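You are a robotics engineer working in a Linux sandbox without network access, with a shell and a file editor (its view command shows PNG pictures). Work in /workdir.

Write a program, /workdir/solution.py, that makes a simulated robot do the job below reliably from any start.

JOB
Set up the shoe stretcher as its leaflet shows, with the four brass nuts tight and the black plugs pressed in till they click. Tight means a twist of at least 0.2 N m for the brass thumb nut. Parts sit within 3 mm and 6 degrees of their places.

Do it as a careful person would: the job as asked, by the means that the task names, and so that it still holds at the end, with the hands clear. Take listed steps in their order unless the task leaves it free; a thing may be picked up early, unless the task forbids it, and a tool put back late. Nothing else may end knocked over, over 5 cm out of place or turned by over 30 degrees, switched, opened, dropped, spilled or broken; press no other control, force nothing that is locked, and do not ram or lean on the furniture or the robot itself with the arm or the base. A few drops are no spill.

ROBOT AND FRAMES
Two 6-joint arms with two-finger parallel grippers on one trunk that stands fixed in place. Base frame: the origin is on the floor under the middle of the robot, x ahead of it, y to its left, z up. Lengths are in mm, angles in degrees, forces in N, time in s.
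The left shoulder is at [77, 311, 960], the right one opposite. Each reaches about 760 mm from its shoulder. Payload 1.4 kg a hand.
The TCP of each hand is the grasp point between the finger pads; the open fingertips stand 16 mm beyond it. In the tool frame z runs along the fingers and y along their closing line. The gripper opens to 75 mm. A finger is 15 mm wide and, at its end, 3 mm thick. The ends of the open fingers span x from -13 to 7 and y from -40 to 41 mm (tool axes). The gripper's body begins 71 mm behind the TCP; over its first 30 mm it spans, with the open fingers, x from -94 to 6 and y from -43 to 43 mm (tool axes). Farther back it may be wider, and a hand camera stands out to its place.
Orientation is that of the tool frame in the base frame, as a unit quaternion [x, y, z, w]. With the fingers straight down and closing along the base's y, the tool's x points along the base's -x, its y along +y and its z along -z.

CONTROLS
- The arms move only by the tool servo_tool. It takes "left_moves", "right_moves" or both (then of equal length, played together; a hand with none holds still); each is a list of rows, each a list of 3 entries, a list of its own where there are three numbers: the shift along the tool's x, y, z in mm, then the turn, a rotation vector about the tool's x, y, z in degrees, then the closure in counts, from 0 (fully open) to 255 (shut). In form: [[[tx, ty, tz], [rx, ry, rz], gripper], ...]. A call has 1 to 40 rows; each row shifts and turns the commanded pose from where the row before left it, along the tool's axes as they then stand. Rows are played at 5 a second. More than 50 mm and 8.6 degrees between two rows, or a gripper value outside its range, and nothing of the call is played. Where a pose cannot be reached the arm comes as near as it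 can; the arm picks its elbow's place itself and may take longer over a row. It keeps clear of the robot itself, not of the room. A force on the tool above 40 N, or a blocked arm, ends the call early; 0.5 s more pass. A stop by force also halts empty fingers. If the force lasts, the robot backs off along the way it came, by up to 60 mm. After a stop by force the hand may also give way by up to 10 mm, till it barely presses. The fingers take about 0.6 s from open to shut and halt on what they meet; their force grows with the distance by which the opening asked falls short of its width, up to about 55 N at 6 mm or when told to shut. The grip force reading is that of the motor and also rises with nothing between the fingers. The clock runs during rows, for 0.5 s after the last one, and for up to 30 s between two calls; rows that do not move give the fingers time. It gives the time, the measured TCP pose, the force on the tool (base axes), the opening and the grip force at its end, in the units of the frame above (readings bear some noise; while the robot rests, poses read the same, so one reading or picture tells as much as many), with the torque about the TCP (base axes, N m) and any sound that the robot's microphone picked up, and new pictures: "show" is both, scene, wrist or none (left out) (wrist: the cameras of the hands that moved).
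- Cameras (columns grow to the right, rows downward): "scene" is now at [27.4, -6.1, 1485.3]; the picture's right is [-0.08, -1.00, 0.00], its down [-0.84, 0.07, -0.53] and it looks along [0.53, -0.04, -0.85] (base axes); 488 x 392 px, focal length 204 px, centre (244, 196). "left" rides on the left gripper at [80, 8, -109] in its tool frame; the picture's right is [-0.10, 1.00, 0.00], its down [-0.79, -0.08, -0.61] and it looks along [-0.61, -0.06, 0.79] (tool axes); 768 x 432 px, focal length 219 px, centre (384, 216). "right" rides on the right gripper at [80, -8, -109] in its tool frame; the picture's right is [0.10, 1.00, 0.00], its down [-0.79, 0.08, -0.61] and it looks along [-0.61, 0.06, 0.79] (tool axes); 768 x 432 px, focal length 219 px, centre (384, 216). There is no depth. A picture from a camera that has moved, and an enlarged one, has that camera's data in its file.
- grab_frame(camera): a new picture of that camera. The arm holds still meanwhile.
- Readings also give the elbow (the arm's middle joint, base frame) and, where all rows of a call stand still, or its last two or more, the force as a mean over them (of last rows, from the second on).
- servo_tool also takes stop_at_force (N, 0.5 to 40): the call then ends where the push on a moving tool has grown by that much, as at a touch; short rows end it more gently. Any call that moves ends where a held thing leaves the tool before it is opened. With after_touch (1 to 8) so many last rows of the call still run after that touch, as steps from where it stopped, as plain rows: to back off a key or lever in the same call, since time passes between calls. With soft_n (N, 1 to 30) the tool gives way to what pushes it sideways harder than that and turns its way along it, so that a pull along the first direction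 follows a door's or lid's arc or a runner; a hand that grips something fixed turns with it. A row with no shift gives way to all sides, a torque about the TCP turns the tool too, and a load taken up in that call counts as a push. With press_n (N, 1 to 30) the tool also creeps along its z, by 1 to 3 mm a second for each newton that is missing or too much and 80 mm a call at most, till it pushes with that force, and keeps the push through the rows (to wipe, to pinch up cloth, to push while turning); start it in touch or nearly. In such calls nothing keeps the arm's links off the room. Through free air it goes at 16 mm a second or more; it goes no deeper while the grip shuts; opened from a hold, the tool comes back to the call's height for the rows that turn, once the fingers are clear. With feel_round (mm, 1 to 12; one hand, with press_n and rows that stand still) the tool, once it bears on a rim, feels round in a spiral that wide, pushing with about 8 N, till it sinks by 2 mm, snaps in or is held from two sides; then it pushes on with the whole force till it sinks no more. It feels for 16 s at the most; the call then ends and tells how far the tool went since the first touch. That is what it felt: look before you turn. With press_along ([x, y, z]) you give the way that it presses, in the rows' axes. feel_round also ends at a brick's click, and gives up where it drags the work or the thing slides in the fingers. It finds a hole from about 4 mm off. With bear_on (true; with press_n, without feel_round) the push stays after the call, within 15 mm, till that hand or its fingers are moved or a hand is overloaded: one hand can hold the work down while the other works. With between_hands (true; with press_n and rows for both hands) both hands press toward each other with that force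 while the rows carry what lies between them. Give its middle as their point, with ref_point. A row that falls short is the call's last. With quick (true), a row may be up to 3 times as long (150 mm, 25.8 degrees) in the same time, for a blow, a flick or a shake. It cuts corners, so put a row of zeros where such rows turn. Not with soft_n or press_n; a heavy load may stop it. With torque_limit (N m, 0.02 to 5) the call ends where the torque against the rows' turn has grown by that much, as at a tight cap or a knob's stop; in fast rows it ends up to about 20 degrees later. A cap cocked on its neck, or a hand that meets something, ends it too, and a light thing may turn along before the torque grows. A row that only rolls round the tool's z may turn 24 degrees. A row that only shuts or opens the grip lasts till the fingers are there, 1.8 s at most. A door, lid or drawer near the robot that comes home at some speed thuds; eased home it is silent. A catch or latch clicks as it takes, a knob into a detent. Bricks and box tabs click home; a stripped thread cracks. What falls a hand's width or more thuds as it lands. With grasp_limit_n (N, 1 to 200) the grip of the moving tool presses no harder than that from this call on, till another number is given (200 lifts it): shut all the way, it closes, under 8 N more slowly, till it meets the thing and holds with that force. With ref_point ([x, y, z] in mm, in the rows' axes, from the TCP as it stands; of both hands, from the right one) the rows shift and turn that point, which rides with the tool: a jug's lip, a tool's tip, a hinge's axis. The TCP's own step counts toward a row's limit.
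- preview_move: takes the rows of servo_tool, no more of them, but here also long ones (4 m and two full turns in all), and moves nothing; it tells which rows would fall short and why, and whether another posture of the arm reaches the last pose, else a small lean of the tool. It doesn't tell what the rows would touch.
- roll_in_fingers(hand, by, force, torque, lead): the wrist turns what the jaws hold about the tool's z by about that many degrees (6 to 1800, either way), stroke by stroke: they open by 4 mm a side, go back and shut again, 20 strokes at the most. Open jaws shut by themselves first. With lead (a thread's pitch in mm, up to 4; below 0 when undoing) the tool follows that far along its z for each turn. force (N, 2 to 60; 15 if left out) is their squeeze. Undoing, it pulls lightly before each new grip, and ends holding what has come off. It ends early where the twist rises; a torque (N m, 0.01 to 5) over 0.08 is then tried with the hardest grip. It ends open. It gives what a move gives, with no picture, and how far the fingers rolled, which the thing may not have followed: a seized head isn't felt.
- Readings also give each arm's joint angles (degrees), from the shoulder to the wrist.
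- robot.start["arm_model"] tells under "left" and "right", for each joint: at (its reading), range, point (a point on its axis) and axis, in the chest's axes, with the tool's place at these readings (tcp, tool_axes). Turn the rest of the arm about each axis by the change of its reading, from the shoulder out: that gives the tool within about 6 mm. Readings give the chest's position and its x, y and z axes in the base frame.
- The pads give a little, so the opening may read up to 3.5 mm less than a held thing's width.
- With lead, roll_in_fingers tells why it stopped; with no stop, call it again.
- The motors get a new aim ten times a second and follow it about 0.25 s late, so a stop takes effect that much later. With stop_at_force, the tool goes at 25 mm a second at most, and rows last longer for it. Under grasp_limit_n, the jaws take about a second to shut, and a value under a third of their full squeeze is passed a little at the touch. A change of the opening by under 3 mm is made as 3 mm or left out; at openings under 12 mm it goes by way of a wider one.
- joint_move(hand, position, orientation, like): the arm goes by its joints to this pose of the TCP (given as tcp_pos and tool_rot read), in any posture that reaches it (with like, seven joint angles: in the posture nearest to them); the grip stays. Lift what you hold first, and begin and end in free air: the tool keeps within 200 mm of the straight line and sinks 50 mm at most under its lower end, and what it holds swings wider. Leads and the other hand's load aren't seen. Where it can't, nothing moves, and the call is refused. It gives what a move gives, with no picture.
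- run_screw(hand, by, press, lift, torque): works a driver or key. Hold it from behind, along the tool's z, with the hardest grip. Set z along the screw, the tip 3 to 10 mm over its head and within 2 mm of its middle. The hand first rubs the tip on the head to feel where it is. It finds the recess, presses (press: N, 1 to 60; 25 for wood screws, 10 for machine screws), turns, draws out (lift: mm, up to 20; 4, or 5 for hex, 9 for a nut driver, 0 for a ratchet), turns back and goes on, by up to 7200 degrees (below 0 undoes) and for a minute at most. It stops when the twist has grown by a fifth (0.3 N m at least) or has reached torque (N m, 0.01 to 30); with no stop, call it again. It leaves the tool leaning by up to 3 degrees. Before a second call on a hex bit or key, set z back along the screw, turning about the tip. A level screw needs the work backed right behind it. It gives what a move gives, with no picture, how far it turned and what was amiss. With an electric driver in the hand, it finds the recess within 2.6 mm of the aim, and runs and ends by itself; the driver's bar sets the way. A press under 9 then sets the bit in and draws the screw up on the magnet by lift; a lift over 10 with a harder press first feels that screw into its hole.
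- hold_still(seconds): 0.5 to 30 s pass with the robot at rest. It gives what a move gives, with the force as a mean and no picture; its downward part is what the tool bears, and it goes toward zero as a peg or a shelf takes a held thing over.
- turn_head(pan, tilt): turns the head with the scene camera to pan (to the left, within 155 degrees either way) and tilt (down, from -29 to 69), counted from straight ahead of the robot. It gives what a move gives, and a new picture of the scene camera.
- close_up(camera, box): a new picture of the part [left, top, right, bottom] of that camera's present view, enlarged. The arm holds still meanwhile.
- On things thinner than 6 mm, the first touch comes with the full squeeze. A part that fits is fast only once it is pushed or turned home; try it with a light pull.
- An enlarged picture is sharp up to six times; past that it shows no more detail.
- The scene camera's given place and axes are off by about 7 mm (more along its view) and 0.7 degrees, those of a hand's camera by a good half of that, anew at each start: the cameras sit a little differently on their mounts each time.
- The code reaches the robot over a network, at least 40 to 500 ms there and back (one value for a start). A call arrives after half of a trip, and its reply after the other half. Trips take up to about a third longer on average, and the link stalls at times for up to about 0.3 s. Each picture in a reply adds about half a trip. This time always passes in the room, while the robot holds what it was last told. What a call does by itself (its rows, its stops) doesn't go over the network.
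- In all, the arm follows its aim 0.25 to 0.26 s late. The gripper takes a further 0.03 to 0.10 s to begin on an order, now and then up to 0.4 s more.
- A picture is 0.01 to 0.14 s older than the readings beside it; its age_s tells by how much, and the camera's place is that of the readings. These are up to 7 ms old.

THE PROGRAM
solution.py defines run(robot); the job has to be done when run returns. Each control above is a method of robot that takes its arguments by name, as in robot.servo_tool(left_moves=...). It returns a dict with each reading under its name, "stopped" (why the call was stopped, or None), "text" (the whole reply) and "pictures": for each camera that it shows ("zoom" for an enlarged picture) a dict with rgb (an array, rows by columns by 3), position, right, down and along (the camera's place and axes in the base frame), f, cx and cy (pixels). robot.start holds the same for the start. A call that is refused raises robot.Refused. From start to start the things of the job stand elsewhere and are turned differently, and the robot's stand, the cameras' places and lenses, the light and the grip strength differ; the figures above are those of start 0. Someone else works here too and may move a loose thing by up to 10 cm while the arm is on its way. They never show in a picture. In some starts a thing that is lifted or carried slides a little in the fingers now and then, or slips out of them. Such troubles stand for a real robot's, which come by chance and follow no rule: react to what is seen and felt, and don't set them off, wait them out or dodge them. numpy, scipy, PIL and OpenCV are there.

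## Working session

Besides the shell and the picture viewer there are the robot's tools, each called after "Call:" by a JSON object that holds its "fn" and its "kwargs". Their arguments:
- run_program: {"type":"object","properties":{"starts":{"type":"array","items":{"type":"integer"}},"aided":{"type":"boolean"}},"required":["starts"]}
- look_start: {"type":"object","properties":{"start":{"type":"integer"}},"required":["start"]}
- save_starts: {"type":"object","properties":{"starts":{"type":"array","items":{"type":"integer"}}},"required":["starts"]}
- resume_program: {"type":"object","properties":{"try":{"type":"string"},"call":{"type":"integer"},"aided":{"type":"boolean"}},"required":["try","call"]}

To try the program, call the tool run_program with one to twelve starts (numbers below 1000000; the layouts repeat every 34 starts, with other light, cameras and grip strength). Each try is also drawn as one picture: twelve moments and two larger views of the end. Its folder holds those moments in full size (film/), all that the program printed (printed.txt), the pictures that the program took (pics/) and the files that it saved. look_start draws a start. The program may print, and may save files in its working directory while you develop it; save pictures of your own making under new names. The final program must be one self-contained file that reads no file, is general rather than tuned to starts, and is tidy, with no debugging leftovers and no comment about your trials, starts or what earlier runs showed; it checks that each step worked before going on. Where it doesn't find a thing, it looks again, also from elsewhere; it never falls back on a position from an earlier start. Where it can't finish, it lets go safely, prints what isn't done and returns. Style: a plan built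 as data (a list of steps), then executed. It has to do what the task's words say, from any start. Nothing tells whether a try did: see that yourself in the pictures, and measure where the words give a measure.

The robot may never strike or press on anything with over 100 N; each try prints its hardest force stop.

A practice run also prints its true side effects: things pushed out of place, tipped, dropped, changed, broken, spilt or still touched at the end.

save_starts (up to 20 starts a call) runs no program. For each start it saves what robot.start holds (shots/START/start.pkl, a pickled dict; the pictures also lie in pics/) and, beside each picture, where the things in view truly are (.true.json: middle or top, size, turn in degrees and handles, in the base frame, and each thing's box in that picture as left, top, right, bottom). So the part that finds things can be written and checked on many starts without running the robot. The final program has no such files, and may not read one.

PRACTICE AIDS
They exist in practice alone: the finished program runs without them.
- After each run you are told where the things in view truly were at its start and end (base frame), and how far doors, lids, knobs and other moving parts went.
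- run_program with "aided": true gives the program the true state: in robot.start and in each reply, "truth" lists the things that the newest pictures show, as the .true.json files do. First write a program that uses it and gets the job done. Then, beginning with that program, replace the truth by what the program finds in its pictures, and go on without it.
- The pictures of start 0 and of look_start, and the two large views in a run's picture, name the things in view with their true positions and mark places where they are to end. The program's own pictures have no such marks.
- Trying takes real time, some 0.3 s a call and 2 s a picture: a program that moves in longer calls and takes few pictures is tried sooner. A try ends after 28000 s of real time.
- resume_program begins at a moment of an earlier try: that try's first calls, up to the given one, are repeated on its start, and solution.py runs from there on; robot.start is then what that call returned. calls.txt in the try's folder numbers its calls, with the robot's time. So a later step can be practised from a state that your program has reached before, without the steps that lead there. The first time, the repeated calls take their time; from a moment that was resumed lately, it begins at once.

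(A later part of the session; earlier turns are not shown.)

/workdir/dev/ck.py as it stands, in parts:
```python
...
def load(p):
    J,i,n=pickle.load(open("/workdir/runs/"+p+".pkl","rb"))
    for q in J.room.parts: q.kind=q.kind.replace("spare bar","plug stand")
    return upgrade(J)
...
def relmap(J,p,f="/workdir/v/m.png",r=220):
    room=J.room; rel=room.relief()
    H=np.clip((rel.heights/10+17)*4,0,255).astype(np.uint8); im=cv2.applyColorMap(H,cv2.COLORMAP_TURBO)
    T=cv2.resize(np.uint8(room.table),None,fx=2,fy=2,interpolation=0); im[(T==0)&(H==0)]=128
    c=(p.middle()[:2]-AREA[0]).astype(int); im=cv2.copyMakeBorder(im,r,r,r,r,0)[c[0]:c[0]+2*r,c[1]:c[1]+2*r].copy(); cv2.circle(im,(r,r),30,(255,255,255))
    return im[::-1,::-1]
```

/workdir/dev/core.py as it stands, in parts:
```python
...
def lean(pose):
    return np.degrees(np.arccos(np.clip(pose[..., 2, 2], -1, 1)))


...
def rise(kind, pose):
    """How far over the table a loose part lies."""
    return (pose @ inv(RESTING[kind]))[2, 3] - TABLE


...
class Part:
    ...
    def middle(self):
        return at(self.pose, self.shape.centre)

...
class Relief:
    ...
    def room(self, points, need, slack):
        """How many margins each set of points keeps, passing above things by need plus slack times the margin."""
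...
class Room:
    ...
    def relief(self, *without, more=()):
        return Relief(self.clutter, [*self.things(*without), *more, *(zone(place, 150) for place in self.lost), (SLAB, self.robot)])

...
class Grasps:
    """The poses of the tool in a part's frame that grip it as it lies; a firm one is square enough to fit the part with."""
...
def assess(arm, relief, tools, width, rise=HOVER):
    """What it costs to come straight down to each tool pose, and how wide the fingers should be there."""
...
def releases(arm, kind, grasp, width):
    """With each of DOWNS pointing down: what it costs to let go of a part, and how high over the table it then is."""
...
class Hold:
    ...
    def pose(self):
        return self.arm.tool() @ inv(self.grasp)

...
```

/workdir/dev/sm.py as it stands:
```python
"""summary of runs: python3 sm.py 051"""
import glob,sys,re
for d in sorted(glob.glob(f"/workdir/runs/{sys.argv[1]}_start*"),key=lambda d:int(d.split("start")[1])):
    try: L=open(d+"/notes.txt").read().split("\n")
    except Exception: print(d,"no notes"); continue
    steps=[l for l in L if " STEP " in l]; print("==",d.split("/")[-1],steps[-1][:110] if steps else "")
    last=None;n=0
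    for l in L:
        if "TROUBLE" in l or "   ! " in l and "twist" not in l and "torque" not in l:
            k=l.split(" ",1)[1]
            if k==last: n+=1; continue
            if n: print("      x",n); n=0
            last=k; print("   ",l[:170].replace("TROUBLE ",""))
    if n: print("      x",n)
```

```bash
cd /workdir && cat src/e_search.py src/f_room.py
```

```text
# ---------------------------------------------------------------- finding the parts

RESTING = {kind: shift(-shape.centre[0], -shape.centre[1]) for kind, shape in SHAPES.items()}
RESTING["plug"] = shift(z=9) @ turn("y", -90) @ shift(z=-4)
STOCK = {kind: 1 if "toe" in kind else 4 if kind in ("plug", "nut") else 2 for kind in SHAPES}
CELL, SURE = 2., 1.32


def resting(kind, x, y, yaw):
    """The pose of a loose part with its middle at x, y; a plug lies with its stem along yaw."""
    return shift(x, y, TABLE) @ turn("z", yaw) @ RESTING[kind]


def spot(kind, pose):
    """The x, y and yaw of a loose part."""
    flat = pose @ inv(RESTING[kind])
    return flat[0, 3], flat[1, 3], heading(flat)


def rise(kind, pose):
    """How far over the table a loose part lies."""
    return (pose @ inv(RESTING[kind]))[2, 3] - TABLE


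def tipped(angle):
    """The pose of a plug that leans on its dome, in the frame of one that lies flat at that place."""
    pose = turn("y", -90 - angle) @ shift(z=-4)
    return inv(RESTING["plug"]) @ shift(z=-at(pose, SHAPES["plug"].points)[:, 2].min()) @ pose


DOWNS = ball(1, 0, 1200)
NEARBY = np.argsort(-DOWNS @ DOWNS.T)[:, :24]


def leaning(kind, downs):
    """The poses of a part with these directions of its own pointing down, over the origin and touching z = 0."""
    axes = unit(np.cross(downs, DOWN) + (1e-6, 0, 0)) * np.degrees(np.arccos(downs @ DOWN))[:, None]
    poses = twist(np.c_[0 * downs, axes]) @ shift(*-SHAPES[kind].centre)
    return shift(z=-at(poses, SHAPES[kind].points)[..., 2].min(-1)) @ poses


class Lies:
    """What becomes of a part that is let go with each of DOWNS, in its own frame, pointing down.

    Its middle sinks by drop, and it may end so many quarter turns from lying properly. Tips are its wrong ways of lying."""

    def __init__(self, kind):
        shape = SHAPES[kind]
        grid = box(*np.linspace(shape.points.min(0), shape.points.max(0), 24).T)
        inside = np.any([(np.c_[grid, np.ones(len(grid))] @ solid.planes.T).max(1) < 0 for solid in shape.solids], 0)
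        height = (DOWNS @ (shape.points - grid[inside].mean(0)).T).max(1)
        ends = NEARBY[np.arange(len(DOWNS)), height[NEARBY].argmin(1)]
        for _ in range(6):
            ends = ends[ends]
        upright = np.abs(DOWNS @ DOWN) if kind in ("heel riser", "wedge") else DOWNS @ DOWN
        turns = np.round(np.arccos(upright) / (np.pi / 2)) * (kind != "plug")
        self.drop, self.turns = height - height[ends], np.maximum(turns[ends], turns[ends][NEARBY].mean(1))
        downs = []
        for end in sorted(set(ends[turns[ends] > 0]), key=lambda end: -(ends == end).sum()):
            down = DOWNS[end] if kind != "nut" else np.array([np.hypot(*DOWNS[end, :2]), 0, DOWNS[end, 2]])
            if all(down @ other < .96 for other in downs):
                downs.append(down)
        self.tips = list(inv(RESTING[kind]) @ leaning(kind, np.array(downs))) if downs else []


LIES = {kind: Lies(kind) for kind in SHAPES}


def disc(radius):
    n = 2 * int(round(radius / CELL)) + 1
    return cv2.getStructuringElement(cv2.MORPH_ELLIPSE, (n, n))


def polygon(shape, corners):
    mask = np.zeros(shape, np.uint8)
    hull = cv2.convexHull(np.round(16 * corners[:, 1::-1]).astype(np.int32))
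    return cv2.fillConvexPoly(mask, hull, 1, shift=4)


class Plan:
    """A view redrawn on a level plane of the world; rows run along x and columns along y."""

    def __init__(self, view, camera, low, high, z, cover=()):
        self.low, self.z, self.eye = np.array(low, float), z, camera[:3, 3]
        x, y = np.meshgrid(*(np.arange(a, b, CELL) for a, b in zip(low, high)), indexing="ij")
        self.points = np.stack([x, y, z + 0 * x], -1)
        seen = at(inv(camera), self.points.reshape(-1, 3)).reshape(self.points.shape)
        self.rgb, self.valid = view.sample(view.pixels(seen)), view.shows(seen, 1)
        for shape, pose in cover:
            for solid in shape.solids:
                self.valid[self.valid] = ~solid.hides(inv(pose)[:3, 3], at(inv(pose), seen[self.valid]), 1.)
        self.colourless = ramp(tones(self.rgb)[1], .11, .05)

    def cells(self, points):
        """Where world points appear in the plan."""
        ray = points - self.eye
        return (self.eye[:2] + ray[..., :2] * (self.z - self.eye[2]) / np.minimum(ray[..., 2:], -1) - self.low) / CELL

    def contrast(self, brightness):
        """How much lighter each cell is than its wider surroundings, as a logarithm."""
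        light = np.where(self.valid, np.log(brightness + 8), 0).astype(np.float32)
        ground = cv2.morphologyEx(cv2.medianBlur(light, 3), cv2.MORPH_CLOSE, np.ones((31, 31), np.uint8))
        return light - cv2.blur(cv2.morphologyEx(ground, cv2.MORPH_OPEN, np.ones((21, 21), np.uint8)), (9, 9))

    def likeness(self, stuff):
        if stuff == "black":
            on_colour = 1 - cv2.blur(self.colourless, (21, 21))
            return ramp(self.contrast(self.rgb.max(-1)) - .45 * on_colour, -.5, -1.) * self.colourless
        if stuff == "grey":
            return ramp(np.abs(self.contrast(self.rgb.min(-1))), .06, .2) * self.colourless
        return likeness(stuff, self.rgb)

    def pits(self):
        light = np.log(self.rgb.sum(-1) + 24)
        return ramp(cv2.morphologyEx(light, cv2.MORPH_BLACKHAT, disc(8)), .25, .8) * self.valid


def spins_freely(kind, tip):
    return kind == "nut" and abs(tip[2, 2]) > .9


def suggest(view, camera, kind, tip, low, high, cover):
    """Rough flat poses with their middles between low and high where the view looks like this part, tipped so."""
    shape = SHAPES[kind]
    stuff, reach = shape.solids[0].stuff, shape.radius + 30
    top = TABLE + (9 if kind == "plug" else at(RESTING[kind] @ tip, shape.points)[:, 2].max())
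    plan = Plan(view, camera, np.subtract(low, reach), np.add(high, reach), top, cover)
    like, pits = plan.likeness(stuff) * plan.valid, plan.pits().astype(np.float32)
    like = np.where(plan.valid, like, .3).astype(np.float32)
    if stuff == "grey" and tip[2, 2] > .9:
        seeds = cv2.dilate(np.uint8((pits > .5) & (cv2.blur(plan.colourless, (11, 11)) > .8)),
                           disc(5.5 + np.abs(shape.holes[:, 0] - shape.centre[0]).max()))
    else:
        seeds = cv2.morphologyEx(np.uint8(like > .5), cv2.MORPH_OPEN, disc(4))
        if stuff == "black":
            seeds &= 1 - cv2.dilate(cv2.erode(seeds, disc(22)), disc(26))
        seeds = cv2.dilate(seeds, disc(6))
    half, found = int(reach / CELL), []
    seeds[:half], seeds[-half:], seeds[:, :half], seeds[:, -half:] = 0, 0, 0, 0
    for rows, columns in ndimage.find_objects(ndimage.label(seeds)[0]):
        around = slice(rows.start - half, rows.stop + half), slice(columns.start - half, columns.stop + half)
        middle = plan.points[rows, columns].mean((0, 1))
        yaws = np.arange(0, 360, 360 if spins_freely(kind, tip) else 5 if "toe" in kind else 10)
        scores = []
        for yaw in yaws:
            pose = resting(kind, *middle[:2], yaw) @ tip
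            rims = shape.rims(at(inv(pose), plan.eye))
            origin, size = plan.cells(middle) - half, (2 * half + 1,) * 2
            pieces = [polygon(size, plan.cells(at(pose, solid.points)) - origin) for solid in shape.solids]
            body = np.max(pieces, 0)
            holes = sum((polygon(size, plan.cells(at(pose, rim[0] - rim[2])) - origin) for rim in rims), 0 * body)
            ring = cv2.dilate(body, disc(6)) - cv2.dilate(body, disc(2))
            weights = (body > holes) / body.sum() - .7 * ring / ring.sum()
            score = cv2.matchTemplate(like[around], weights.astype(np.float32), cv2.TM_CCORR)
            if holes.any():
                weights = holes / holes.sum() - 3 * (body > cv2.dilate(holes, disc(2))) / body.sum()
                score += (.9 if stuff == "grey" else .3) * cv2.matchTemplate(pits[around], weights.astype(np.float32), cv2.TM_CCORR)
            scores.append(score * seeds[rows, columns])
        scores = np.array(scores)
        peaks = scores == ndimage.maximum_filter(scores, (7, 9, 9), mode=("wrap", "nearest", "nearest"))
        peaks = np.argwhere(peaks & (scores > max(.5, scores.max() - .3)))
        for k, i, j in sorted(peaks, key=lambda peak: -scores[tuple(peak)])[:8]:
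            found.append((scores[k, i, j], resting(kind, *plan.points[rows, columns][i, j, :2], yaws[k])))
    return found


def settle(view, camera, kind, flat, cover, widths=(5, 3, 1.5, 1), tip=np.eye(4)):
    """Fits a part that rests on the table, or raised on other things; gives its flat pose in the world and the fit."""
    raised = rise(kind, flat) > 1
    if kind == "plug":
        up, slant = 1.5 if raised else .5, .4
    else:
        up, slant = (4, 10) if raised else (1, 3) if lean(tip) > 1 else (.5, .4)
    doubt = carried(spread(5, 5, up, slant, slant, .01 if spins_freely(kind, tip) else 10), RESTING[kind] @ tip)
    fit = track(view, SHAPES[kind], inv(camera) @ flat @ tip, doubt, cover, widths)
    flat = camera @ fit.pose @ inv(tip)
    return flat if raised else resting(kind, *spot(kind, flat)), fit


class Part:
    """A part of the kit. Tip is how it leans from lying flat; a plug is ambiguous until its two ends are told apart."""

    def __init__(self, kind, pose, tip=np.eye(4), merit=1.):
        self.kind, self.pose, self.tip, self.merit = kind, pose, tip, merit
        self.fitted, self.ambiguous = False, kind == "plug"

    @property
    def shape(self):
        return SHAPES[self.kind]

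    def middle(self):
        return at(self.pose, self.shape.centre)

    def tumbled(self):
        return self.kind != "plug" and lean(self.tip) > 1

    def echoes(self, other, eye):
        """Whether the two could be one and the same thing to a camera at eye."""
        aside = np.linalg.norm(np.cross(unit(self.middle() - eye), other.middle() - eye))
        return self.shape.solids[0].stuff == other.shape.solids[0].stuff and aside < min(.6 * self.shape.radius, 15)

    def overlaps(self, other):
        return any((solid.planes @ np.append(at(inv(a.pose), b.middle()), 1)).max() < 5
                   for a, b in ((self, other), (other, self)) for solid in a.shape.solids)


def ways_to_lie(kinds, upset=()):
    """Each kind flat on the table, and those that may have fallen in any way and on other things too: kind, tip and rises."""
    return [*((kind, np.eye(4), (0, 9, 17, 29, 43) if kind in upset else (0,)) for kind in kinds),
            *((kind, tip, (0, 17)) for kind in kinds if kind in upset for tip in LIES[kind].tips)]


def find_parts(view, camera, ways, low, high, cover=(), known=(), supported=None):
    """The parts that the view shows lying in these ways, besides the known ones; the surest first."""
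    def new(part, others):
        return not any(part.overlaps(other) or part.echoes(other, camera[:3, 3]) for other in others)

    found, kept = [], []
    for kind, tip, rises in ways:
        for (score, flat), height in product(suggest(view, camera, kind, tip, low, high, cover), rises):
            ray = camera[:3, 3] - at(flat @ tip, SHAPES[kind].centre)
            flat = shift(*ray * height / ray[2]) @ flat
            if new(Part(kind, flat @ tip), known):
                widths = (9, 6, 4, 3, 1.5, 1) if height or lean(tip) > 1 else (5, 3, 1.5, 1)
                flat, fit = settle(view, camera, kind, flat, cover, widths, tip)
                unusual = .12 * (height > 0) + .1 * (lean(tip) > 1)
                found.append(Part(kind, flat @ tip, tip, fit.share + .5 * fit.holes + .5 * min(score, 1) - unusual))
    for part in sorted(filter(supported, found), key=lambda part: -part.merit):
        if new(part, [*known, *kept]):
            kept.append(part)
    return kept


def find_plate(view, height=757.):
    """The pose of the base plate in the head's camera, or None."""
    plan = Plan(view, view.given, (150, -500), (850, 500), height)
    red = cv2.morphologyEx(np.uint8(plan.valid * plan.likeness("red") > .5), cv2.MORPH_OPEN, disc(10))
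    labels, count = ndimage.label(red)
    if not count:
        return None
    cells = plan.points[labels == np.bincount(labels.ravel())[1:].argmax() + 1][:, :2]
    (x, y), _, angle = cv2.minAreaRect(cells.astype(np.float32))
    guess = inv(view.given) @ shift(x, y, height) @ turn("z", (angle + 45) % 90 - 45)
    fit = track(view, PLATE, guess, spread(15, 15, 15, .7, .7, 3), (), (14, 9, 6, 3, 1.5, 1))
    return fit.pose if fit.share > .5 else None


# ---------------------------------------------------------------- the room

AREA = (-400, -620), (460, 640)
# The part of the table in which things are looked for, in the robot's base frame.
SEARCHED = box((175, 830), (-540, 580), (740,))
# The slab that the robot's trunk stands on, in the robot's base frame.
SLAB_FRONT, SLAB_TOP = 162., 858.
SLAB = Shape([Solid(box((-200, SLAB_FRONT + 2), (-430, 430), (797, SLAB_TOP + 2)), step=100)])


def find_slab(view, camera, robot):
    """Corrects the robot's pose in the world by the slab's front edge, where that stands out against the table."""
    xs, ys = np.arange(-24, 24.5, .5), np.arange(-420, 421, 20.)
    points = at(inv(camera) @ robot, box(SLAB_FRONT + xs, ys, (SLAB_TOP,))).reshape(len(xs), len(ys), 3)
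    light = np.log(view.sample(view.pixels(points)).sum(-1) + 20)
    steps = light[2:] - light[:-2]
    clear = steps.max(0) > .35
    if clear.mean() < .5:
        return robot @ shift(6)
    slope, offset = stats.theilslopes(xs[1:-1][steps.argmax(0)][clear], ys[clear], method="joint")[:2]
    return robot @ shift(offset) @ turn("z", -np.degrees(slope))


def table_plan(view, camera):
    return Plan(view, camera, *AREA, TABLE, [(SLAB, inv(view.given) @ shift(24))])


def survey_table(plan, known):
    """Where the table is, and how tall the unknown things on it can be at most."""
    smooth = cv2.GaussianBlur(np.log(plan.rgb + 8), (0, 0), .6)
    rough = cv2.morphologyEx(smooth, cv2.MORPH_GRADIENT, disc(2)).max(-1)
    plain = plan.valid & (rough < .035 + 2 * np.percentile(rough[plan.valid], 25)) & (plan.colourless > .5)
    own = np.max([polygon(plain.shape, plan.cells(at(pose, solid.points)))
                  for shape, pose in known for solid in shape.solids], 0)
    own = cv2.dilate(own, disc(10)) > 0
    labels = ndimage.label(cv2.morphologyEx(np.uint8(plain | own), cv2.MORPH_OPEN, disc(12)) > own)[0]
    touches = np.bincount(labels[cv2.dilate(np.uint8(own), disc(4)) > 0], minlength=labels.max() + 1)
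    touches[0] = 0
    table = polygon(plain.shape, np.argwhere((touches > .12 * touches.sum())[labels]))
    bare = ndimage.binary_dilation((touches > 10)[labels], iterations=15, mask=plain | own)
    strange = 1 - cv2.dilate(np.uint8(bare | own), disc(2))
    standing = cv2.morphologyEx(strange * plan.valid, cv2.MORPH_OPEN, disc(4)) & cv2.erode(table, disc(10))
    heights, eye = np.full(plain.shape, TABLE, np.float32), ((plan.eye[:2] - plan.low) / CELL)[::-1]
    for z in np.arange(TABLE + 6, 250, 6):
        heights[standing > 0] = z
        k = (plan.eye[2] - TABLE) / (plan.eye[2] - z)
        standing &= cv2.warpAffine(strange, np.c_[k * np.eye(2), (1 - k) * eye], plain.shape[::-1],
                                   flags=cv2.INTER_NEAREST | cv2.WARP_INVERSE_MAP, borderValue=1)
    return table > 0, heights


class Relief:
    """The heights of everything on the table, widened by each of several margins."""

    MARGINS = np.array([0, 1, 2, 3, 4, 6, 8, 11, 15])

    def __init__(self, clutter, things):
        self.heights = cv2.resize(np.int16(10 * clutter), None, fx=CELL, fy=CELL, interpolation=cv2.INTER_NEAREST)
        for shape, pose in things:
            for solid in shape.solids:
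                points = at(pose, solid.points)
                cells = points[:, :2] - AREA[0]
                low = np.clip(cells.min(0) - 1, 0, self.heights.shape).astype(int)
                patch = self.heights[low[0]:int(max(cells[:, 0].max(), 0)) + 2, low[1]:int(max(cells[:, 1].max(), 0)) + 2]
                if patch.size:
                    np.maximum(patch, int(10 * points[:, 2].max()), out=patch, where=polygon(patch.shape, cells - low) > 0)
        layer, layers = self.heights, []
        for margin in range(self.MARGINS[-1] + 1):
            layers += [layer] * (margin in self.MARGINS)
            layer = cv2.dilate(layer, cv2.getStructuringElement((cv2.MORPH_CROSS, cv2.MORPH_RECT)[margin % 2], (3, 3)))
        self.layers = np.stack(layers, -1).reshape(-1, len(layers))

    def cells(self, points):
        i, j = np.moveaxis(np.clip(points[..., :2] - AREA[0] + .5, 0, np.subtract(self.heights.shape, 1)).astype(int), -1, 0)
        return i * self.heights.shape[1] + j

    def room(self, points, need, slack):
        """How many margins each set of points keeps, passing above things by need plus slack times the margin."""
        cells, spare = self.cells(points), 10 * (points[..., 2] - need)
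        slack = 10 * np.broadcast_to(slack, spare.shape)
        close = np.nonzero(self.layers[cells, -1] + slack * self.MARGINS[-1] > spare)
        kept = np.full(spare.shape, len(self.MARGINS))
        kept[close] = (self.layers[cells[close]] + slack[close][:, None] * self.MARGINS <= spare[close][:, None]).sum(1)
        return kept.min(-1)


FINGER = np.vstack([np.vstack([piece, Solid(piece, step=step).samples]) for piece, step in zip(finger(1, 0), (5, 12, 16))])
FINGER = FINGER[np.unique(np.round(FINGER / 2.5), axis=0, return_index=True)[1]]
FINGER = FINGER[FINGER[:, 2] > -57]


def finger_points(gaps):
    return np.concatenate([(FINGER + np.multiply.outer(gaps, (0, .5, 0))[..., None, :]) * (1, side, 1) for side in (1, -1)], -2)


def hand_points(arm):
    """Points on the palm, the camera and the wrist, in the tool's frame."""
    camera = arm.calibration.mount @ shift(z=-11)
    return np.vstack([box(np.linspace(-94, 6.5, 8), np.linspace(-42, 42, 7), (-56,)),
                      box((-94, 6.5), np.linspace(-42, 42, 7), (-86,)),
                      at(camera, box(*[(-13, 0, 13)] * 3)), np.linspace((10, 0, -114), camera[:3, 3] - (15, 0, 0), 6),
                      lathe([(30, -110), (30, -140)], -44, n=8), ball(42, (-44, 0, -166))])


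def body_points(arm, frames):
    """Points on the hand without its fingers, and on the forearm."""
    return np.concatenate([at(frames[6], hand_points(arm)), at(frames[3], box((-90, -55), (-32, 0, 32), (35, 75, 115))),
                           at(frames[2], lathe([(42, z) for z in (130, 190, 245, 275)], -ELBOW_OFFSET, n=8))], -2)


def body_room(arm, relief, frames):
    """How many margins the hand keeps without its fingers; the posts are thin enough to need a test of their own."""
    tops = at(inv(frames[6]), [pin for pin in PINS if pin[2] == POST_TOP])
    palm = (np.abs(tops - PALM.mean(0)) - np.ptp(PALM, axis=0) / 2 - (4, 4, 2)).max(-1).min(-1)
    return np.minimum(relief.room(body_points(arm, frames), 3, 1), np.searchsorted(Relief.MARGINS, palm))


def own_room(arm, q, gap):
    """How many margins the hand keeps from the slab and the shoulder by the readings alone, which the robot goes by."""
    frames = links(arm.sign, q)
    x, _, z = np.moveaxis(np.concatenate([body_points(arm, frames), at(frames[6], finger_points(gap))], -2), -1, 0)
    hand = at(inv(frames[0]) @ frames[6], hand_points(arm))
    shoulder = np.maximum(np.hypot(hand[..., 0], hand[..., 1]) - 62, hand[..., 2] - 70).min(-1)
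    return np.searchsorted(Relief.MARGINS, np.minimum(np.maximum(x - SLAB_FRONT, z - SLAB_TOP).min(-1), shoulder) - 1)


def zone(place, radius):
    """A round patch of the table, as high as the tallest part, to be kept clear of."""
    return Shape([Solid(lathe([(radius, TABLE), (radius, TABLE + 36)]), step=100)]), shift(*place[:2])


class Room:
    """What is known of the table and the things on it; robot is the pose of the robot's base frame, plan the newest overview.

    Bare is where the table has ever been seen free of unknown things; upset are the kinds of part that may have fallen."""

    def __init__(self, robot, arms, plan):
        self.robot, self.arms, self.plan = robot, arms, plan
        self.table = self.clutter = None
        self.bare = np.zeros(plan.valid.shape, bool)
        self.parts, self.lost, self.denied, self.upset = [], [], [], set()

    def bounds(self):
        corners = at(self.robot, SEARCHED)[:, :2]
        return np.maximum(corners.min(0), (-360, -520)), np.minimum(corners.max(0), (440, 520))

    def loose(self, *kinds):
        return [part for part in self.parts if part.kind in kinds and not part.fitted]

    def fitted(self, kind, seat):
        return min((part for part in self.parts if part.kind == kind and part.fitted),
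                   key=lambda part: np.linalg.norm(part.pose[:3, 3] - seat[:3, 3]))

    def remoteness(self, part):
        return min(arm.distance(part.middle()) for arm in self.arms)

    def lose(self, part):
        """Forgets where a part is, and keeps the hands over the place where it may be."""
        self.parts.remove(part)
        self.denied.append(part.middle())
        self.lost.append(part.middle())
        self.upset.add(part.kind)

    def things(self, *without):
        return [(PLATE, np.eye(4)), (FITTINGS, np.eye(4))] + [(part.shape, part.pose) for part in self.parts if part not in without]

    def survey(self):
        self.table, self.clutter = survey_table(self.plan, self.things())
        self.bare |= self.table & (self.clutter <= TABLE)

    def cells(self, points):
        return tuple(np.moveaxis(np.clip((points[..., :2] - AREA[0]) / CELL, 0, np.subtract(self.bare.shape, 1)).astype(int), -1, 0))

    def newcomers(self):
        """The places of unknown things that stand where the table was bare, the largest first."""
        labels, count = ndimage.label(ndimage.binary_opening(self.bare & (self.clutter > TABLE), disc(6)))
        spots = sorted((np.argwhere(labels == label + 1) for label in range(count)), key=len, reverse=True)
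        return [AREA[0] + CELL * cells.mean(0) for cells in spots[:3]]

    def relief(self, *without, more=()):
        return Relief(self.clutter, [*self.things(*without), *more, *(zone(place, 150) for place in self.lost), (SLAB, self.robot)])

    def support(self, *without):
        """A test of whether a newly found part lies clear of the known ones and has something to rest on."""
        def test(part):
            points = at(part.pose, np.vstack([SURFACES[part.kind], part.shape.centre]))
            over = points[:, 2] - relief.heights.ravel()[relief.cells(points)] / 10
            return (over[-1] > 0 and over.min() < 5 and (self.bare[self.cells(part.middle())] or not part.tumbled())
                    and not any(part.overlaps(other) for other in self.parts if other not in without))

        relief = Relief(np.full(self.plan.valid.shape, TABLE), self.things(*without))
        return test

    def inside(self, points):
        """How far points lie inside the table's edge."""
        depth = ndimage.distance_transform_edt(self.table) - ndimage.distance_transform_edt(~self.table)
        return CELL * depth[self.cells(points)]

    def free_spots(self, relief, radius, count, reach=560):
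        """Places on the table with this much space round them, for each arm in turn, the most spacious first."""
        free = self.table & (relief.heights[::int(CELL), ::int(CELL)] <= 10 * TABLE)
        space, spots = CELL * ndimage.distance_transform_edt(free), []
        x, y = np.meshgrid(*(np.arange(a, b, CELL) for a, b in zip(*AREA)), indexing="ij")
        for reached in [np.hypot(x - arm.shoulder()[0], y - arm.shoulder()[1]) < reach for arm in self.arms] * count:
            k = np.unravel_index((space * reached).argmax(), space.shape)
            if space[k] * reached[k] > radius and len(spots) < count:
                spots.append((x[k], y[k]))
                space[np.hypot(x - x[k], y - y[k]) < 45] = 0
        return spots

    def stops(self, relief, kind):
        """Poses in which a part could be laid down."""
        spots = self.free_spots(relief, 14 + min(SHAPES[kind].radius, 34), 10 if kind == "nut" else 30, 640 if "toe" in kind else 560)
        stops = np.array([resting(kind, x, y, yaw) for x, y in spots
                          for yaw in range(0, 360, 360 if kind == "nut" else 20)]).reshape(-1, 4, 4)
        return stops[relief.room(at(stops, SURFACES[kind]), -.5, 0) >= 7]
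```

```bash
cd /workdir && python3 dev/sm.py 072 2>&1 | cut -c1-260 | head -120
```

```text
== 072_start0 926 STEP 32 slip a nut over the heel post (right stretcher) True cpu 4
    63 fit the heel riser (left stretcher) dropped on purpose
    113 fit the heel riser (right stretcher) dropped on purpose
    177 fit the spreader wedge (left stretcher) dropped on purpose
    292 fit the inner toe half (right stretcher) dropped on purpose
    417 stand a plug in the inner toe half (left stretcher) dropped on purpose
    503 stand a plug in the outer toe half (left stretcher) dropped on purpose
    551 stand a plug in the outer toe half (right stretcher) dropped on purpose
    638 fit the instep block (right stretcher) dropped on purpose
    689 fit the heel block (left stretcher) dropped on purpose
    745 fit the heel block (right stretcher) dropped on purpose
    892 slip a nut over the heel post (right stretcher) dropped on purpose
== 072_start2 1122 STEP 32 slip a nut over the heel post (right stretcher) True cpu 31
    122 fit the spreader wedge (left stretcher) dropped on purpose
    182 fit the spreader wedge (right stretcher) dropped on purpose
    252    ! servo_tool stopped in row 5 (right hand): the held thing left the tool; the commanded pose is now the measured one
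    254 fit the inner toe half (right stretcher) stopped in row 5 (right hand): the held thing left the tool; the commanded pose is now the measured one
    434 stand a plug in the outer toe half (left stretcher) dropped on purpose
    500 stand a plug in the outer toe half (right stretcher) dropped on purpose
    580 fit the instep block (left stretcher) dropped on purpose
    628 fit the instep block (right stretcher) dropped on purpose
    690 fit the heel block (left stretcher) dropped on purpose
    766 slip a nut over the instep post (left stretcher) dropped on purpose
    838 slip a nut over the heel post (left stretcher) dropped on purpose
    890 slip a nut over the heel post (right stretcher) dropped on purpose
    939 slip a nut over the heel post (right stretcher) the nut is not seen where it was
      x 1
    1026 slip a nut over the heel post (right stretcher) no nut was found
      x 1
== 072_start3 878 STEP 32 slip a nut over the heel post (right stretcher) True cpu 2
    65 fit the heel riser (left stretcher) dropped on purpose
    156 fit the spreader wedge (left stretcher) dropped on purpose
    284 fit the outer toe half (left stretcher) dropped on purpose
    348 fit the outer toe half (right stretcher) dropped on purpose
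    397 stand a plug in the inner toe half (left stretcher) dropped on purpose
    471 stand a plug in the inner toe half (right stretcher) dropped on purpose
    627 fit the instep block (left stretcher) dropped on purpose
    672 fit the instep block (right stretcher) dropped on purpose
== 072_start5 1867 STEP 32 slip a nut over the heel post (right stretcher) False cpu 104
    108 fit the spreader wedge (left stretcher) dropped on purpose
    151 fit the spreader wedge (right stretcher) dropped on purpose
    260 fit the inner toe half (left stretcher) dropped on purpose
    382 fit the outer toe half (right stretcher) dropped on purpose
    431 stand a plug in the inner toe half (left stretcher) dropped on purpose
    493 stand a plug in the inner toe half (right stretcher) dropped on purpose
    649 stand a plug in the outer toe half (right stretcher) dropped on purpose
    711 fit the instep block (left stretcher) dropped on purpose
    813 fit the heel block (left stretcher) dropped on purpose
    862 fit the heel block (right stretcher) dropped on purpose
    981 fit the heel block (right stretcher) the heel block sticks on its pins
    1061 slip a nut over the instep post (left stretcher) dropped on purpose
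    1124 slip a nut over the instep post (right stretcher) dropped on purpose
    1198 slip a nut over the heel post (left stretcher) dropped on purpose
    1263 slip a nut over the heel post (left stretcher) the nut is not on its seat
    1320 slip a nut over the heel post (left stretcher) the nut is not seen where it was
    1440 slip a nut over the heel post (right stretcher) no nut was found
    1480 slip a nut over the heel post (right stretcher) the nut is not seen where it was
    1517 slip a nut over the heel post (right stretcher) no nut was found
    1558 slip a nut over the heel post (right stretcher) the nut is not seen where it was
    1593 slip a nut over the heel post (right stretcher) no nut was found
    1633 slip a nut over the heel post (right stretcher) the nut is not seen where it was
    1674 slip a nut over the heel post (right stretcher) no nut was found
      x 2
    1787 slip a nut over the heel post (right stretcher) the nut is not seen where it was
    1829 slip a nut over the heel post (right stretcher) no nut was found
      x 1
== 072_start7 408 STEP 10 fit the inner toe half (right stretcher) False cpu 31
    65 fit the heel riser (left stretcher) dropped on purpose
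    154 fit the spreader wedge (left stretcher) dropped on purpose
    204 fit the spreader wedge (right stretcher) dropped on purpose
    284 fit the inner toe half (right stretcher) dropped on purpose
    366 fit the inner toe half (right stretcher) no way to grip the right inner toe was found
      x 10
== 072_start14 1243 STEP 32 slip a nut over the heel post (right stretcher) True cpu 12
    58 fit the heel riser (left stretcher) dropped on purpose
    158 fit the spreader wedge (left stretcher) dropped on purpose
    277 fit the inner toe half (right stretcher) dropped on purpose
    321 fit the outer toe half (left stretcher) dropped on purpose
    367 fit the outer toe half (right stretcher) dropped on purpose
    430 stand a plug in the inner toe half (left stretcher) dropped on purpose
    500 stand a plug in the inner toe half (right stretcher) dropped on purpose
    633 stand a plug in the outer toe half (right stretcher) dropped on purpose
    650 stand a plug in the outer toe half (right stretcher) no way to grip the plug was found
      x 4
    876 fit the heel block (left stretcher) dropped on purpose
    953 slip a nut over the instep post (left stretcher) dropped on purpose
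    1003 slip a nut over the instep post (right stretcher) dropped on purpose
    1081 slip a nut over the heel post (left stretcher) dropped on purpose
    1213 slip a nut over the heel post (right stretcher) dropped on purpose
== 072_start15 1202 STEP 32 slip a nut over the heel post (right stretcher) True cpu 7
    96 fit the heel riser (right stretcher) dropped on purpose
    176 fit the spreader wedge (left stretcher) dropped on purpose
    284 fit the inner toe half (left stretcher) dropped on purpose
    471 stand a plug in the inner toe half (left stretcher) dropped on purpose
    618 stand a plug in the outer toe half (right stretcher) the plug is not seen where it was
    757 fit the instep block (right stretcher) the hand did not get to its place
      x 1
    799 fit the instep block (right stretcher) dropped on purpose
    870 fit the heel block (left stretcher) dropped on purpose
    923 fit the heel block (right stretcher) dropped on purpose
    1010 slip a nut over the instep post (right stretcher) dropped on purpose
    1069 slip a nut over the heel post (left stretcher) dropped on purpose
    1140 slip a nut over the heel post (right stretcher) dropped on purpose
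== 072_start18 1189 STEP 19 stand a plug in the outer toe half (right stretcher) False cpu 99
    61 fit the heel riser (left stretcher) dropped on purpose
    86    ! servo_tool stopped in row 9 (left hand): the held thing left the tool; the commanded pose is now the measured one
    88 fit the heel riser (left stretcher) stopped in row 9 (left hand): the held thing left the tool; the commanded pose is now the measured one
    136 fit the heel riser (right stretcher) dropped on purpose
    186 fit the spreader wedge (left stretcher) dropped on purpose
    233 fit the spreader wedge (right stretcher) dropped on purpose
    279 fit the inner toe half (left stretcher) dropped on purpose
    357 fit the inner toe half (right stretcher) dropped on purpose
    431 fit the outer toe half (right stretcher) dropped on purpose
    479 stand a plug in the inner toe half (left stretcher) dropped on purpose
    609 stand a plug in the outer toe half (left stretcher) dropped on purpose
    713 stand a plug in the outer toe half (right stretcher) the plug is not seen where it was
      x 3
    903 stand a plug in the outer toe half (right stretcher) no plug was found
    921 stand a plug in the outer toe half (right stretcher) the plug is not seen where it was
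      x 3
```

```bash
cd /workdir && python3 dev/sm.py 072 2>&1 | cut -c1-200 | sed -n 120,260p | grep -v "dropped on purpose"; for s in 5 7 18 21; do echo == $s; grep DROP runs/072_start$s/notes.txt | tail -4; done; cat dev/ck.py
```

```text
      x 3
    1118 stand a plug in the outer toe half (right stretcher) no plug was found
    1136 stand a plug in the outer toe half (right stretcher) the plug is not seen where it was
      x 1
== 072_start21 740 STEP 19 stand a plug in the outer toe half (right stretcher) False cpu 47
    691    ! servo_tool stopped in row 2 (left hand): the held thing left the tool; the commanded pose is now the measured one
    695 stand a plug in the outer toe half (right stretcher) the plug was missed
    704 stand a plug in the outer toe half (right stretcher) no way to grip the plug was found
      x 9
== 072_start26 1740 STEP 32 slip a nut over the heel post (right stretcher) True cpu 28
    363 fit the inner toe half (left stretcher) the left inner toe could not be held the right way
      x 1
    659    ! servo_tool stopped in row 6 (left hand): the held thing left the tool; the commanded pose is now the measured one
    661 fit the outer toe half (left stretcher) stopped in row 6 (left hand): the held thing left the tool; the commanded pose is now the measured one
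    926 stand a plug in the outer toe half (right stretcher) no way to grip the plug was found
      x 8
    1297 slip a nut over the instep post (right stretcher) the nut is not seen where it was
    1542 slip a nut over the heel post (right stretcher) the nut is not seen where it was
    1588 slip a nut over the heel post (right stretcher) no nut was found
      x 1
    1654 slip a nut over the heel post (right stretcher) the nut is not seen where it was
== 072_start30 1032 STEP 32 slip a nut over the heel post (right stretcher) True cpu 7
    59    ! servo_tool stopped in row 7 (left hand): the held thing left the tool; the commanded pose is now the measured one
    61 fit the heel riser (left stretcher) stopped in row 7 (left hand): the held thing left the tool; the commanded pose is now the measured one
    242    ! servo_tool stopped in row 7 (left hand): the held thing left the tool; the commanded pose is now the measured one
    244 fit the spreader wedge (right stretcher) stopped in row 7 (left hand): the held thing left the tool; the commanded pose is now the measured one
    1002 slip a nut over the heel post (right stretcher) the nut did not catch
== 072_start33 1418 STEP 32 slip a nut over the heel post (right stretcher) True cpu 5
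    592 stand a plug in the outer toe half (right stretcher) no way to grip the plug was found
      x 1
    607 stand a plug in the outer toe half (right stretcher) the plug is not seen where it was
      x 4
    866 stand a plug in the outer toe half (right stretcher) no plug was found
    889 stand a plug in the outer toe half (right stretcher) the plug is not seen where it was
      x 1
    1053    ! servo_tool stopped in row 7 (right hand): the held thing left the tool; the commanded pose is now the measured one
    1055 fit the instep block (right stretcher) stopped in row 7 (right hand): the held thing left the tool; the commanded pose is now the measured one
    1202    ! servo_tool stopped in row 8 (right hand): the held thing left the tool; the commanded pose is now the measured one
    1204 fit the heel block (right stretcher) stopped in row 8 (right hand): the held thing left the tool; the commanded pose is now the measured one
== 5
862 DROP heel block [ 379.9 -100.6  870. ]
1061 DROP nut [289.4 109.8 785.5]
1124 DROP nut [388.8  47.  853.1]
1198 DROP nut [355.5 287.2 793.7]
== 7
65 DROP heel riser [320.3 -52.7 852. ]
154 DROP wedge [403.4 340.8 902.6]
204 DROP wedge [ 554.8 -263.8  806. ]
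284 DROP right inner toe [ 446.8 -105.   862.4]
== 18
357 DROP right inner toe [ 341.6 -112.6  796.9]
431 DROP right outer toe [464.6 -10.6 847.6]
479 DROP plug [ 375.5 -266.3  794.2]
609 DROP plug [514.4 369.7 793.1]
== 21
477 DROP plug [ 411.2 -212.2  818.6]
548 DROP plug [ 202.8 -512.3  814.4]
611 DROP plug [ 499.8 -394.2  790.2]
666 DROP plug [ 589.7  150.6 1005. ]
from lab import *
import lab,sys
K.note=print
def load(p):
    J,i,n=pickle.load(open("/workdir/runs/"+p+".pkl","rb"))
    for q in J.room.parts: q.kind=q.kind.replace("spare bar","plug stand")
    return upgrade(J)
def near(J,x,y): return min(J.room.parts,key=lambda p:np.linalg.norm(at(inv(J.room.robot),p.middle())[:2]-(x,y)))
def relmap(J,p,f="/workdir/v/m.png",r=220):
    room=J.room; rel=room.relief()
    H=np.clip((rel.heights/10+17)*4,0,255).astype(np.uint8); im=cv2.applyColorMap(H,cv2.COLORMAP_TURBO)
    T=cv2.resize(np.uint8(room.table),None,fx=2,fy=2,interpolation=0); im[(T==0)&(H==0)]=128
    c=(p.middle()[:2]-AREA[0]).astype(int); im=cv2.copyMakeBorder(im,r,r,r,r,0)[c[0]:c[0]+2*r,c[1]:c[1]+2*r].copy(); cv2.circle(im,(r,r),30,(255,255,255))
    return im[::-1,::-1]
```

```bash
cd /workdir && sed -n '/^284 DROP/,$p' runs/072_start7/notes.txt | cut -c1-200 | head -90; ls runs/072_start7
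```

```text
284 DROP right inner toe [ 446.8 -105.   862.4]
284 TROUBLE fit the inner toe half (right stretcher) dropped on purpose
300 newcomers [  81.9 -194.7] lost [ 73.3 -91.9]
329 route right inner toe right -4.23 None False
332 rival [52.8]
332 loose right inner toe 0.44 0.44 1.63 87.56 [-0.7 -2.3 -0.7]
334 rival [59.7]
334 loose right inner toe 0.48 0.48 2.01 87.56 [-0.7  0.9  0.1]
335 round [(1.47, 92, array([ 2. , -8.7, -2.3])), (0.6, 0, array([23. , -5.1, 19.9])), (0.25, 88, array([-82.4, -63.6,  17.9]))]
336 rival [128.]
336 loose right inner toe 1.00 1.00 4.14 92.44 [ 0.3  0.4 -0.2]
336 route right inner toe left inf None False
336 in the way ['right outer toe']
336 route right outer toe right 15.24 [ 96.6 -25.9   0. ] None
340 rival [121.]
340 loose right outer toe 0.93 1.00 3.45 0.00 [ 0.8 -5.4 -2.2]
340 route right outer toe right 13.12 [100.   0.   0.] None
343 sink [ 2.6  1.9 -0.1] [0. 0. 0.]
345 sink [1.3 0.4 0.6] [ 1.4 -1.1 -0.1]
346 drag from [-0.2 -1.1 -2.5] [ 0.7 -0.8  2.8]
347 dragged None [104.8  -0.1  -5.9] [-10.4   0.1   3.1]
348 route right outer toe right 1.05 None True
351 rival [135.]
351 loose right outer toe 0.99 1.00 4.49 0.00 [ 1.4  1.9 -1.8]
351 route right outer toe right 1.05 None True
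353 sink [ 1.6 -3.  -0.2] [0. 0. 0.]
354 sink [ 1.9 -0.8  1.1] [ 0.7 -1.7 -0.1]
355 gripped 41.50 41.85
356 set down 0.28 0.48 [-100.  190.   40.]
358 laid [ 0.3 -0.8  4.5  0.1  0.4  0. ] [ 0.2 -0.3  3.8]
361 route right inner toe right -3.09 None False
364 rival [131.5]
364 loose right inner toe 0.97 1.00 4.94 92.44 [-3.2 12.2  2.9]
364 route right inner toe left inf None False
364 in the way []
366 rival [124.9]
366 loose right inner toe 0.92 1.00 4.70 92.44 [ 2.   0.8 -0. ]
366 TROUBLE fit the inner toe half (right stretcher) no way to grip the right inner toe was found
366 route right inner toe left inf None False
366 in the way []
368 rival [125.4]
368 loose right inner toe 0.92 1.00 4.73 92.44 [-2.3  0.8 -0.6]
368 route right inner toe left inf None False
368 in the way []
370 rival [135.6]
370 loose right inner toe 1.00 1.00 5.09 92.44 [ 1.6 -0.1  0.6]
370 TROUBLE fit the inner toe half (right stretcher) no way to grip the right inner toe was found
370 route right inner toe left inf None False
370 in the way []
372 rival [126.6]
372 loose right inner toe 0.94 0.84 4.69 92.44 [-2.5  2.7 -0.4]
372 route right inner toe left inf None False
372 in the way []
374 rival [125.7]
374 loose right inner toe 0.94 1.00 4.51 92.44 [ 1.7 -2.2 -0.3]
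374 TROUBLE fit the inner toe half (right stretcher) no way to grip the right inner toe was found
374 route right inner toe left inf None False
374 in the way []
376 rival [130.8]
376 loose right inner toe 0.97 1.00 4.81 92.44 [ 0.4  0.7 -0.5]
376 route right inner toe left inf None False
376 in the way []
378 rival [125.8]
378 loose right inner toe 0.93 1.00 4.70 92.44 [ 0.  -0.4  0.4]
378 TROUBLE fit the inner toe half (right stretcher) no way to grip the right inner toe was found
378 route right inner toe left inf None False
378 in the way []
380 rival [134.4]
380 loose right inner toe 0.99 1.00 5.06 92.44 [-0.3 -0.4  0.2]
380 route right inner toe left inf None False
380 in the way []
382 rival [131.6]
382 loose right inner toe 0.97 0.97 4.94 92.44 [-0.6  0.1  0. ]
382 TROUBLE fit the inner toe half (right stretcher) no way to grip the right inner toe was found
382 route right inner toe left inf None False
382 in the way []
384 rival [129.4]
384 loose right inner toe 0.96 0.97 4.73 92.44 [ 0.3 -0.1 -0.1]
384 route right inner toe left inf None False
384 in the way []
386 rival [127.5]
386 loose right inner toe 0.94 0.76 4.79 92.44 [0.7 0.1 0.4]
386 TROUBLE fit the inner toe half (right stretcher) no way to grip the right inner toe was found
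386 route right inner toe left inf None False
386 in the way []
388 rival [135.7]
388 loose right inner toe 0.99 1.00 5.12 92.44 [-1.   0.1  0.1]
388 route right inner toe left inf None False
388 in the way []
390 rival [116.3]
calls.txt
ck
film
film.png
log.pkl
notes.txt
ov
pics
printed.txt
solution.py
```

```bash
cd /workdir/dev && cat > t72.py <<'E'
from ck import *
for kind in NEEDED:
    for tip in LIES[kind].tips:
        try:
            g=Grasps(kind,tip); n=len(g.cost); m=g.cost.min()
        except Exception as e: n=repr(e); m=0
        lying=RESTING[kind]@tip; pts=at(lying,SURFACES[kind])
        rel=[releases(J.arms[0],kind,g.pose[k],g.width[k])[0].min() for k in range(0,len(g.cost),7)] if 'J' in dir() else None
        print(kind,"lean %.0f"%lean(tip),"down",inv(lying)[:3,2]*-1,"n",n,"min %.1f"%m,"top %.0f"%pts[:,2].max(), np.ptp(pts,axis=0))
J=load("072_start7/ck/f10")
p=[p for p in J.room.parts if p.kind=="right inner toe"][0]
print(p.pose, p.tip, at(inv(J.room.robot),p.middle()), rise(p.kind,p.pose@inv(p.tip)))
g=Grasps(p.kind,p.tip); rel=J.room.relief(p)
tools=p.pose@g.pose
for arm in J.arms:
    c,gap=assess(arm,rel,tools,g.width); print(np.isfinite(c).sum(), len(c))
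    r=np.array([releases(arm,p.kind,g.pose[k],g.width[k])[0].min() for k in range(len(c))]); print(np.isfinite(r).sum())
cv2.imwrite("/workdir/v/m.png",relmap(J,p))
E
python3 t72.py
```

```text
heel riser lean 93 down [-0.1  1.   0. ] n 126 min 0.0 top 60 [73.1 18.3 59.7]
heel riser lean 89 down [-0. -1. -0.] n 126 min 0.0 top 59 [72.4 14.5 58.5]
heel riser lean 91 down [1. 0. 0.] n 252 min 0.0 top 72 [13.9 58.4 72.3]
heel riser lean 89 down [-1.  -0.1 -0. ] n 252 min 0.0 top 73 [15.8 59.6 72.5]
heel block lean 180 down [-0. -0.  1.] n 126 min 0.0 top 34 [72.1 58.  34. ]
heel block lean 93 down [-0.1  1.   0. ] n 126 min 0.0 top 60 [74.1 39.6 60.5]
heel block lean 89 down [-0. -1. -0.] n 126 min 0.0 top 59 [72.8 36.2 58.8]
heel block lean 91 down [1. 0. 0.] n 252 min 0.0 top 73 [35.7 58.7 72.6]
heel block lean 89 down [-1.  -0.1 -0. ] n 252 min 0.0 top 73 [37.4 60.5 72.7]
instep block lean 180 down [-0. -0.  1.] n 252 min 0.0 top 20 [64.4 58.4 20. ]
instep block lean 91 down [0.1 1.  0. ] n 252 min 0.0 top 59 [65.  24.  59.1]
instep block lean 89 down [-1.  -0.1 -0. ] n 252 min 0.0 top 64 [23.1 59.5 64.4]
instep block lean 91 down [ 0.1 -1.   0. ] n 252 min 0.0 top 60 [65.7 26.  59.7]
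wedge lean 94 down [0.2 1.  0.1] n 252 min 0.0 top 29 [49.2 33.3 28.6]
wedge lean 88 down [ 0.2 -1.  -0. ] n 252 min 0.0 top 29 [50.  34.4 28.8]
wedge lean 93 down [-1.  0.  0.] n 252 min 8.5 top 45 [28.4 27.8 44.8]
wedge lean 91 down [1. 0. 0.] n 252 min 0.0 top 44 [27.1 27.6 44. ]
left inner toe lean 180 down [-0. -0.  1.] n 126 min 0.0 top 26 [153.4  41.8  26. ]
left inner toe lean 90 down [-0.1  1.  -0. ] n 126 min 0.0 top 44 [155.7  40.1  43.7]
left inner toe lean 89 down [-0. -1. -0.] n 126 min 0.0 top 43 [153.8  28.7  43.5]
right inner toe lean 180 down [-0. -0.  1.] n 126 min 0.0 top 26 [153.4  41.8  26. ]
right inner toe lean 88 down [-0.  1. -0.] n 126 min 0.0 top 43 [153.6  27.8  43.1]
right inner toe lean 92 down [-0.1 -1.   0. ] n 126 min 0.0 top 44 [155.5  37.2  43.5]
left outer toe lean 180 down [-0. -0.  1.] n 126 min 0.0 top 26 [146.7  46.2  26. ]
left outer toe lean 87 down [-0.2 -1.  -0. ] n 126 min 0.0 top 43 [150.4  43.4  43. ]
left outer toe lean 91 down [0.1 1.  0. ] n 126 min 0.0 top 44 [148.7  35.7  43.7]
right outer toe lean 180 down [-0. -0.  1.] n 126 min 0.0 top 26 [146.7  46.2  26. ]
right outer toe lean 90 down [-0.1  1.  -0. ] n 126 min 0.0 top 42 [150.4  40.9  42. ]
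right outer toe lean 91 down [ 0.1 -1.   0. ] n 126 min 0.0 top 43 [149.2  40.8  42.9]
nut lean 180 down [-0. -0.  1.] n 1008 min 0.0 top 14 [27. 27. 14.]
nut lean 90 down [ 1. -0. -0.] n 252 min 0.0 top 27 [14.1 27.  27.1]
[[   1.     0.1   -0.    10. ]
 [   0.1   -1.     0.1 -201.2]
 [  -0.    -0.1   -1.    11.5]
 [   0.     0.     0.     1. ]] [[ 1.  -0.1 -0.1  1.8]
 [-0.1 -0.  -1.  16. ]
 [ 0.1  1.  -0.  17.5]
 [ 0.   0.   0.   1. ]] [ 442.4 -206.3  755.2] 15.753345761838794
0 126
126
0 126
126
```

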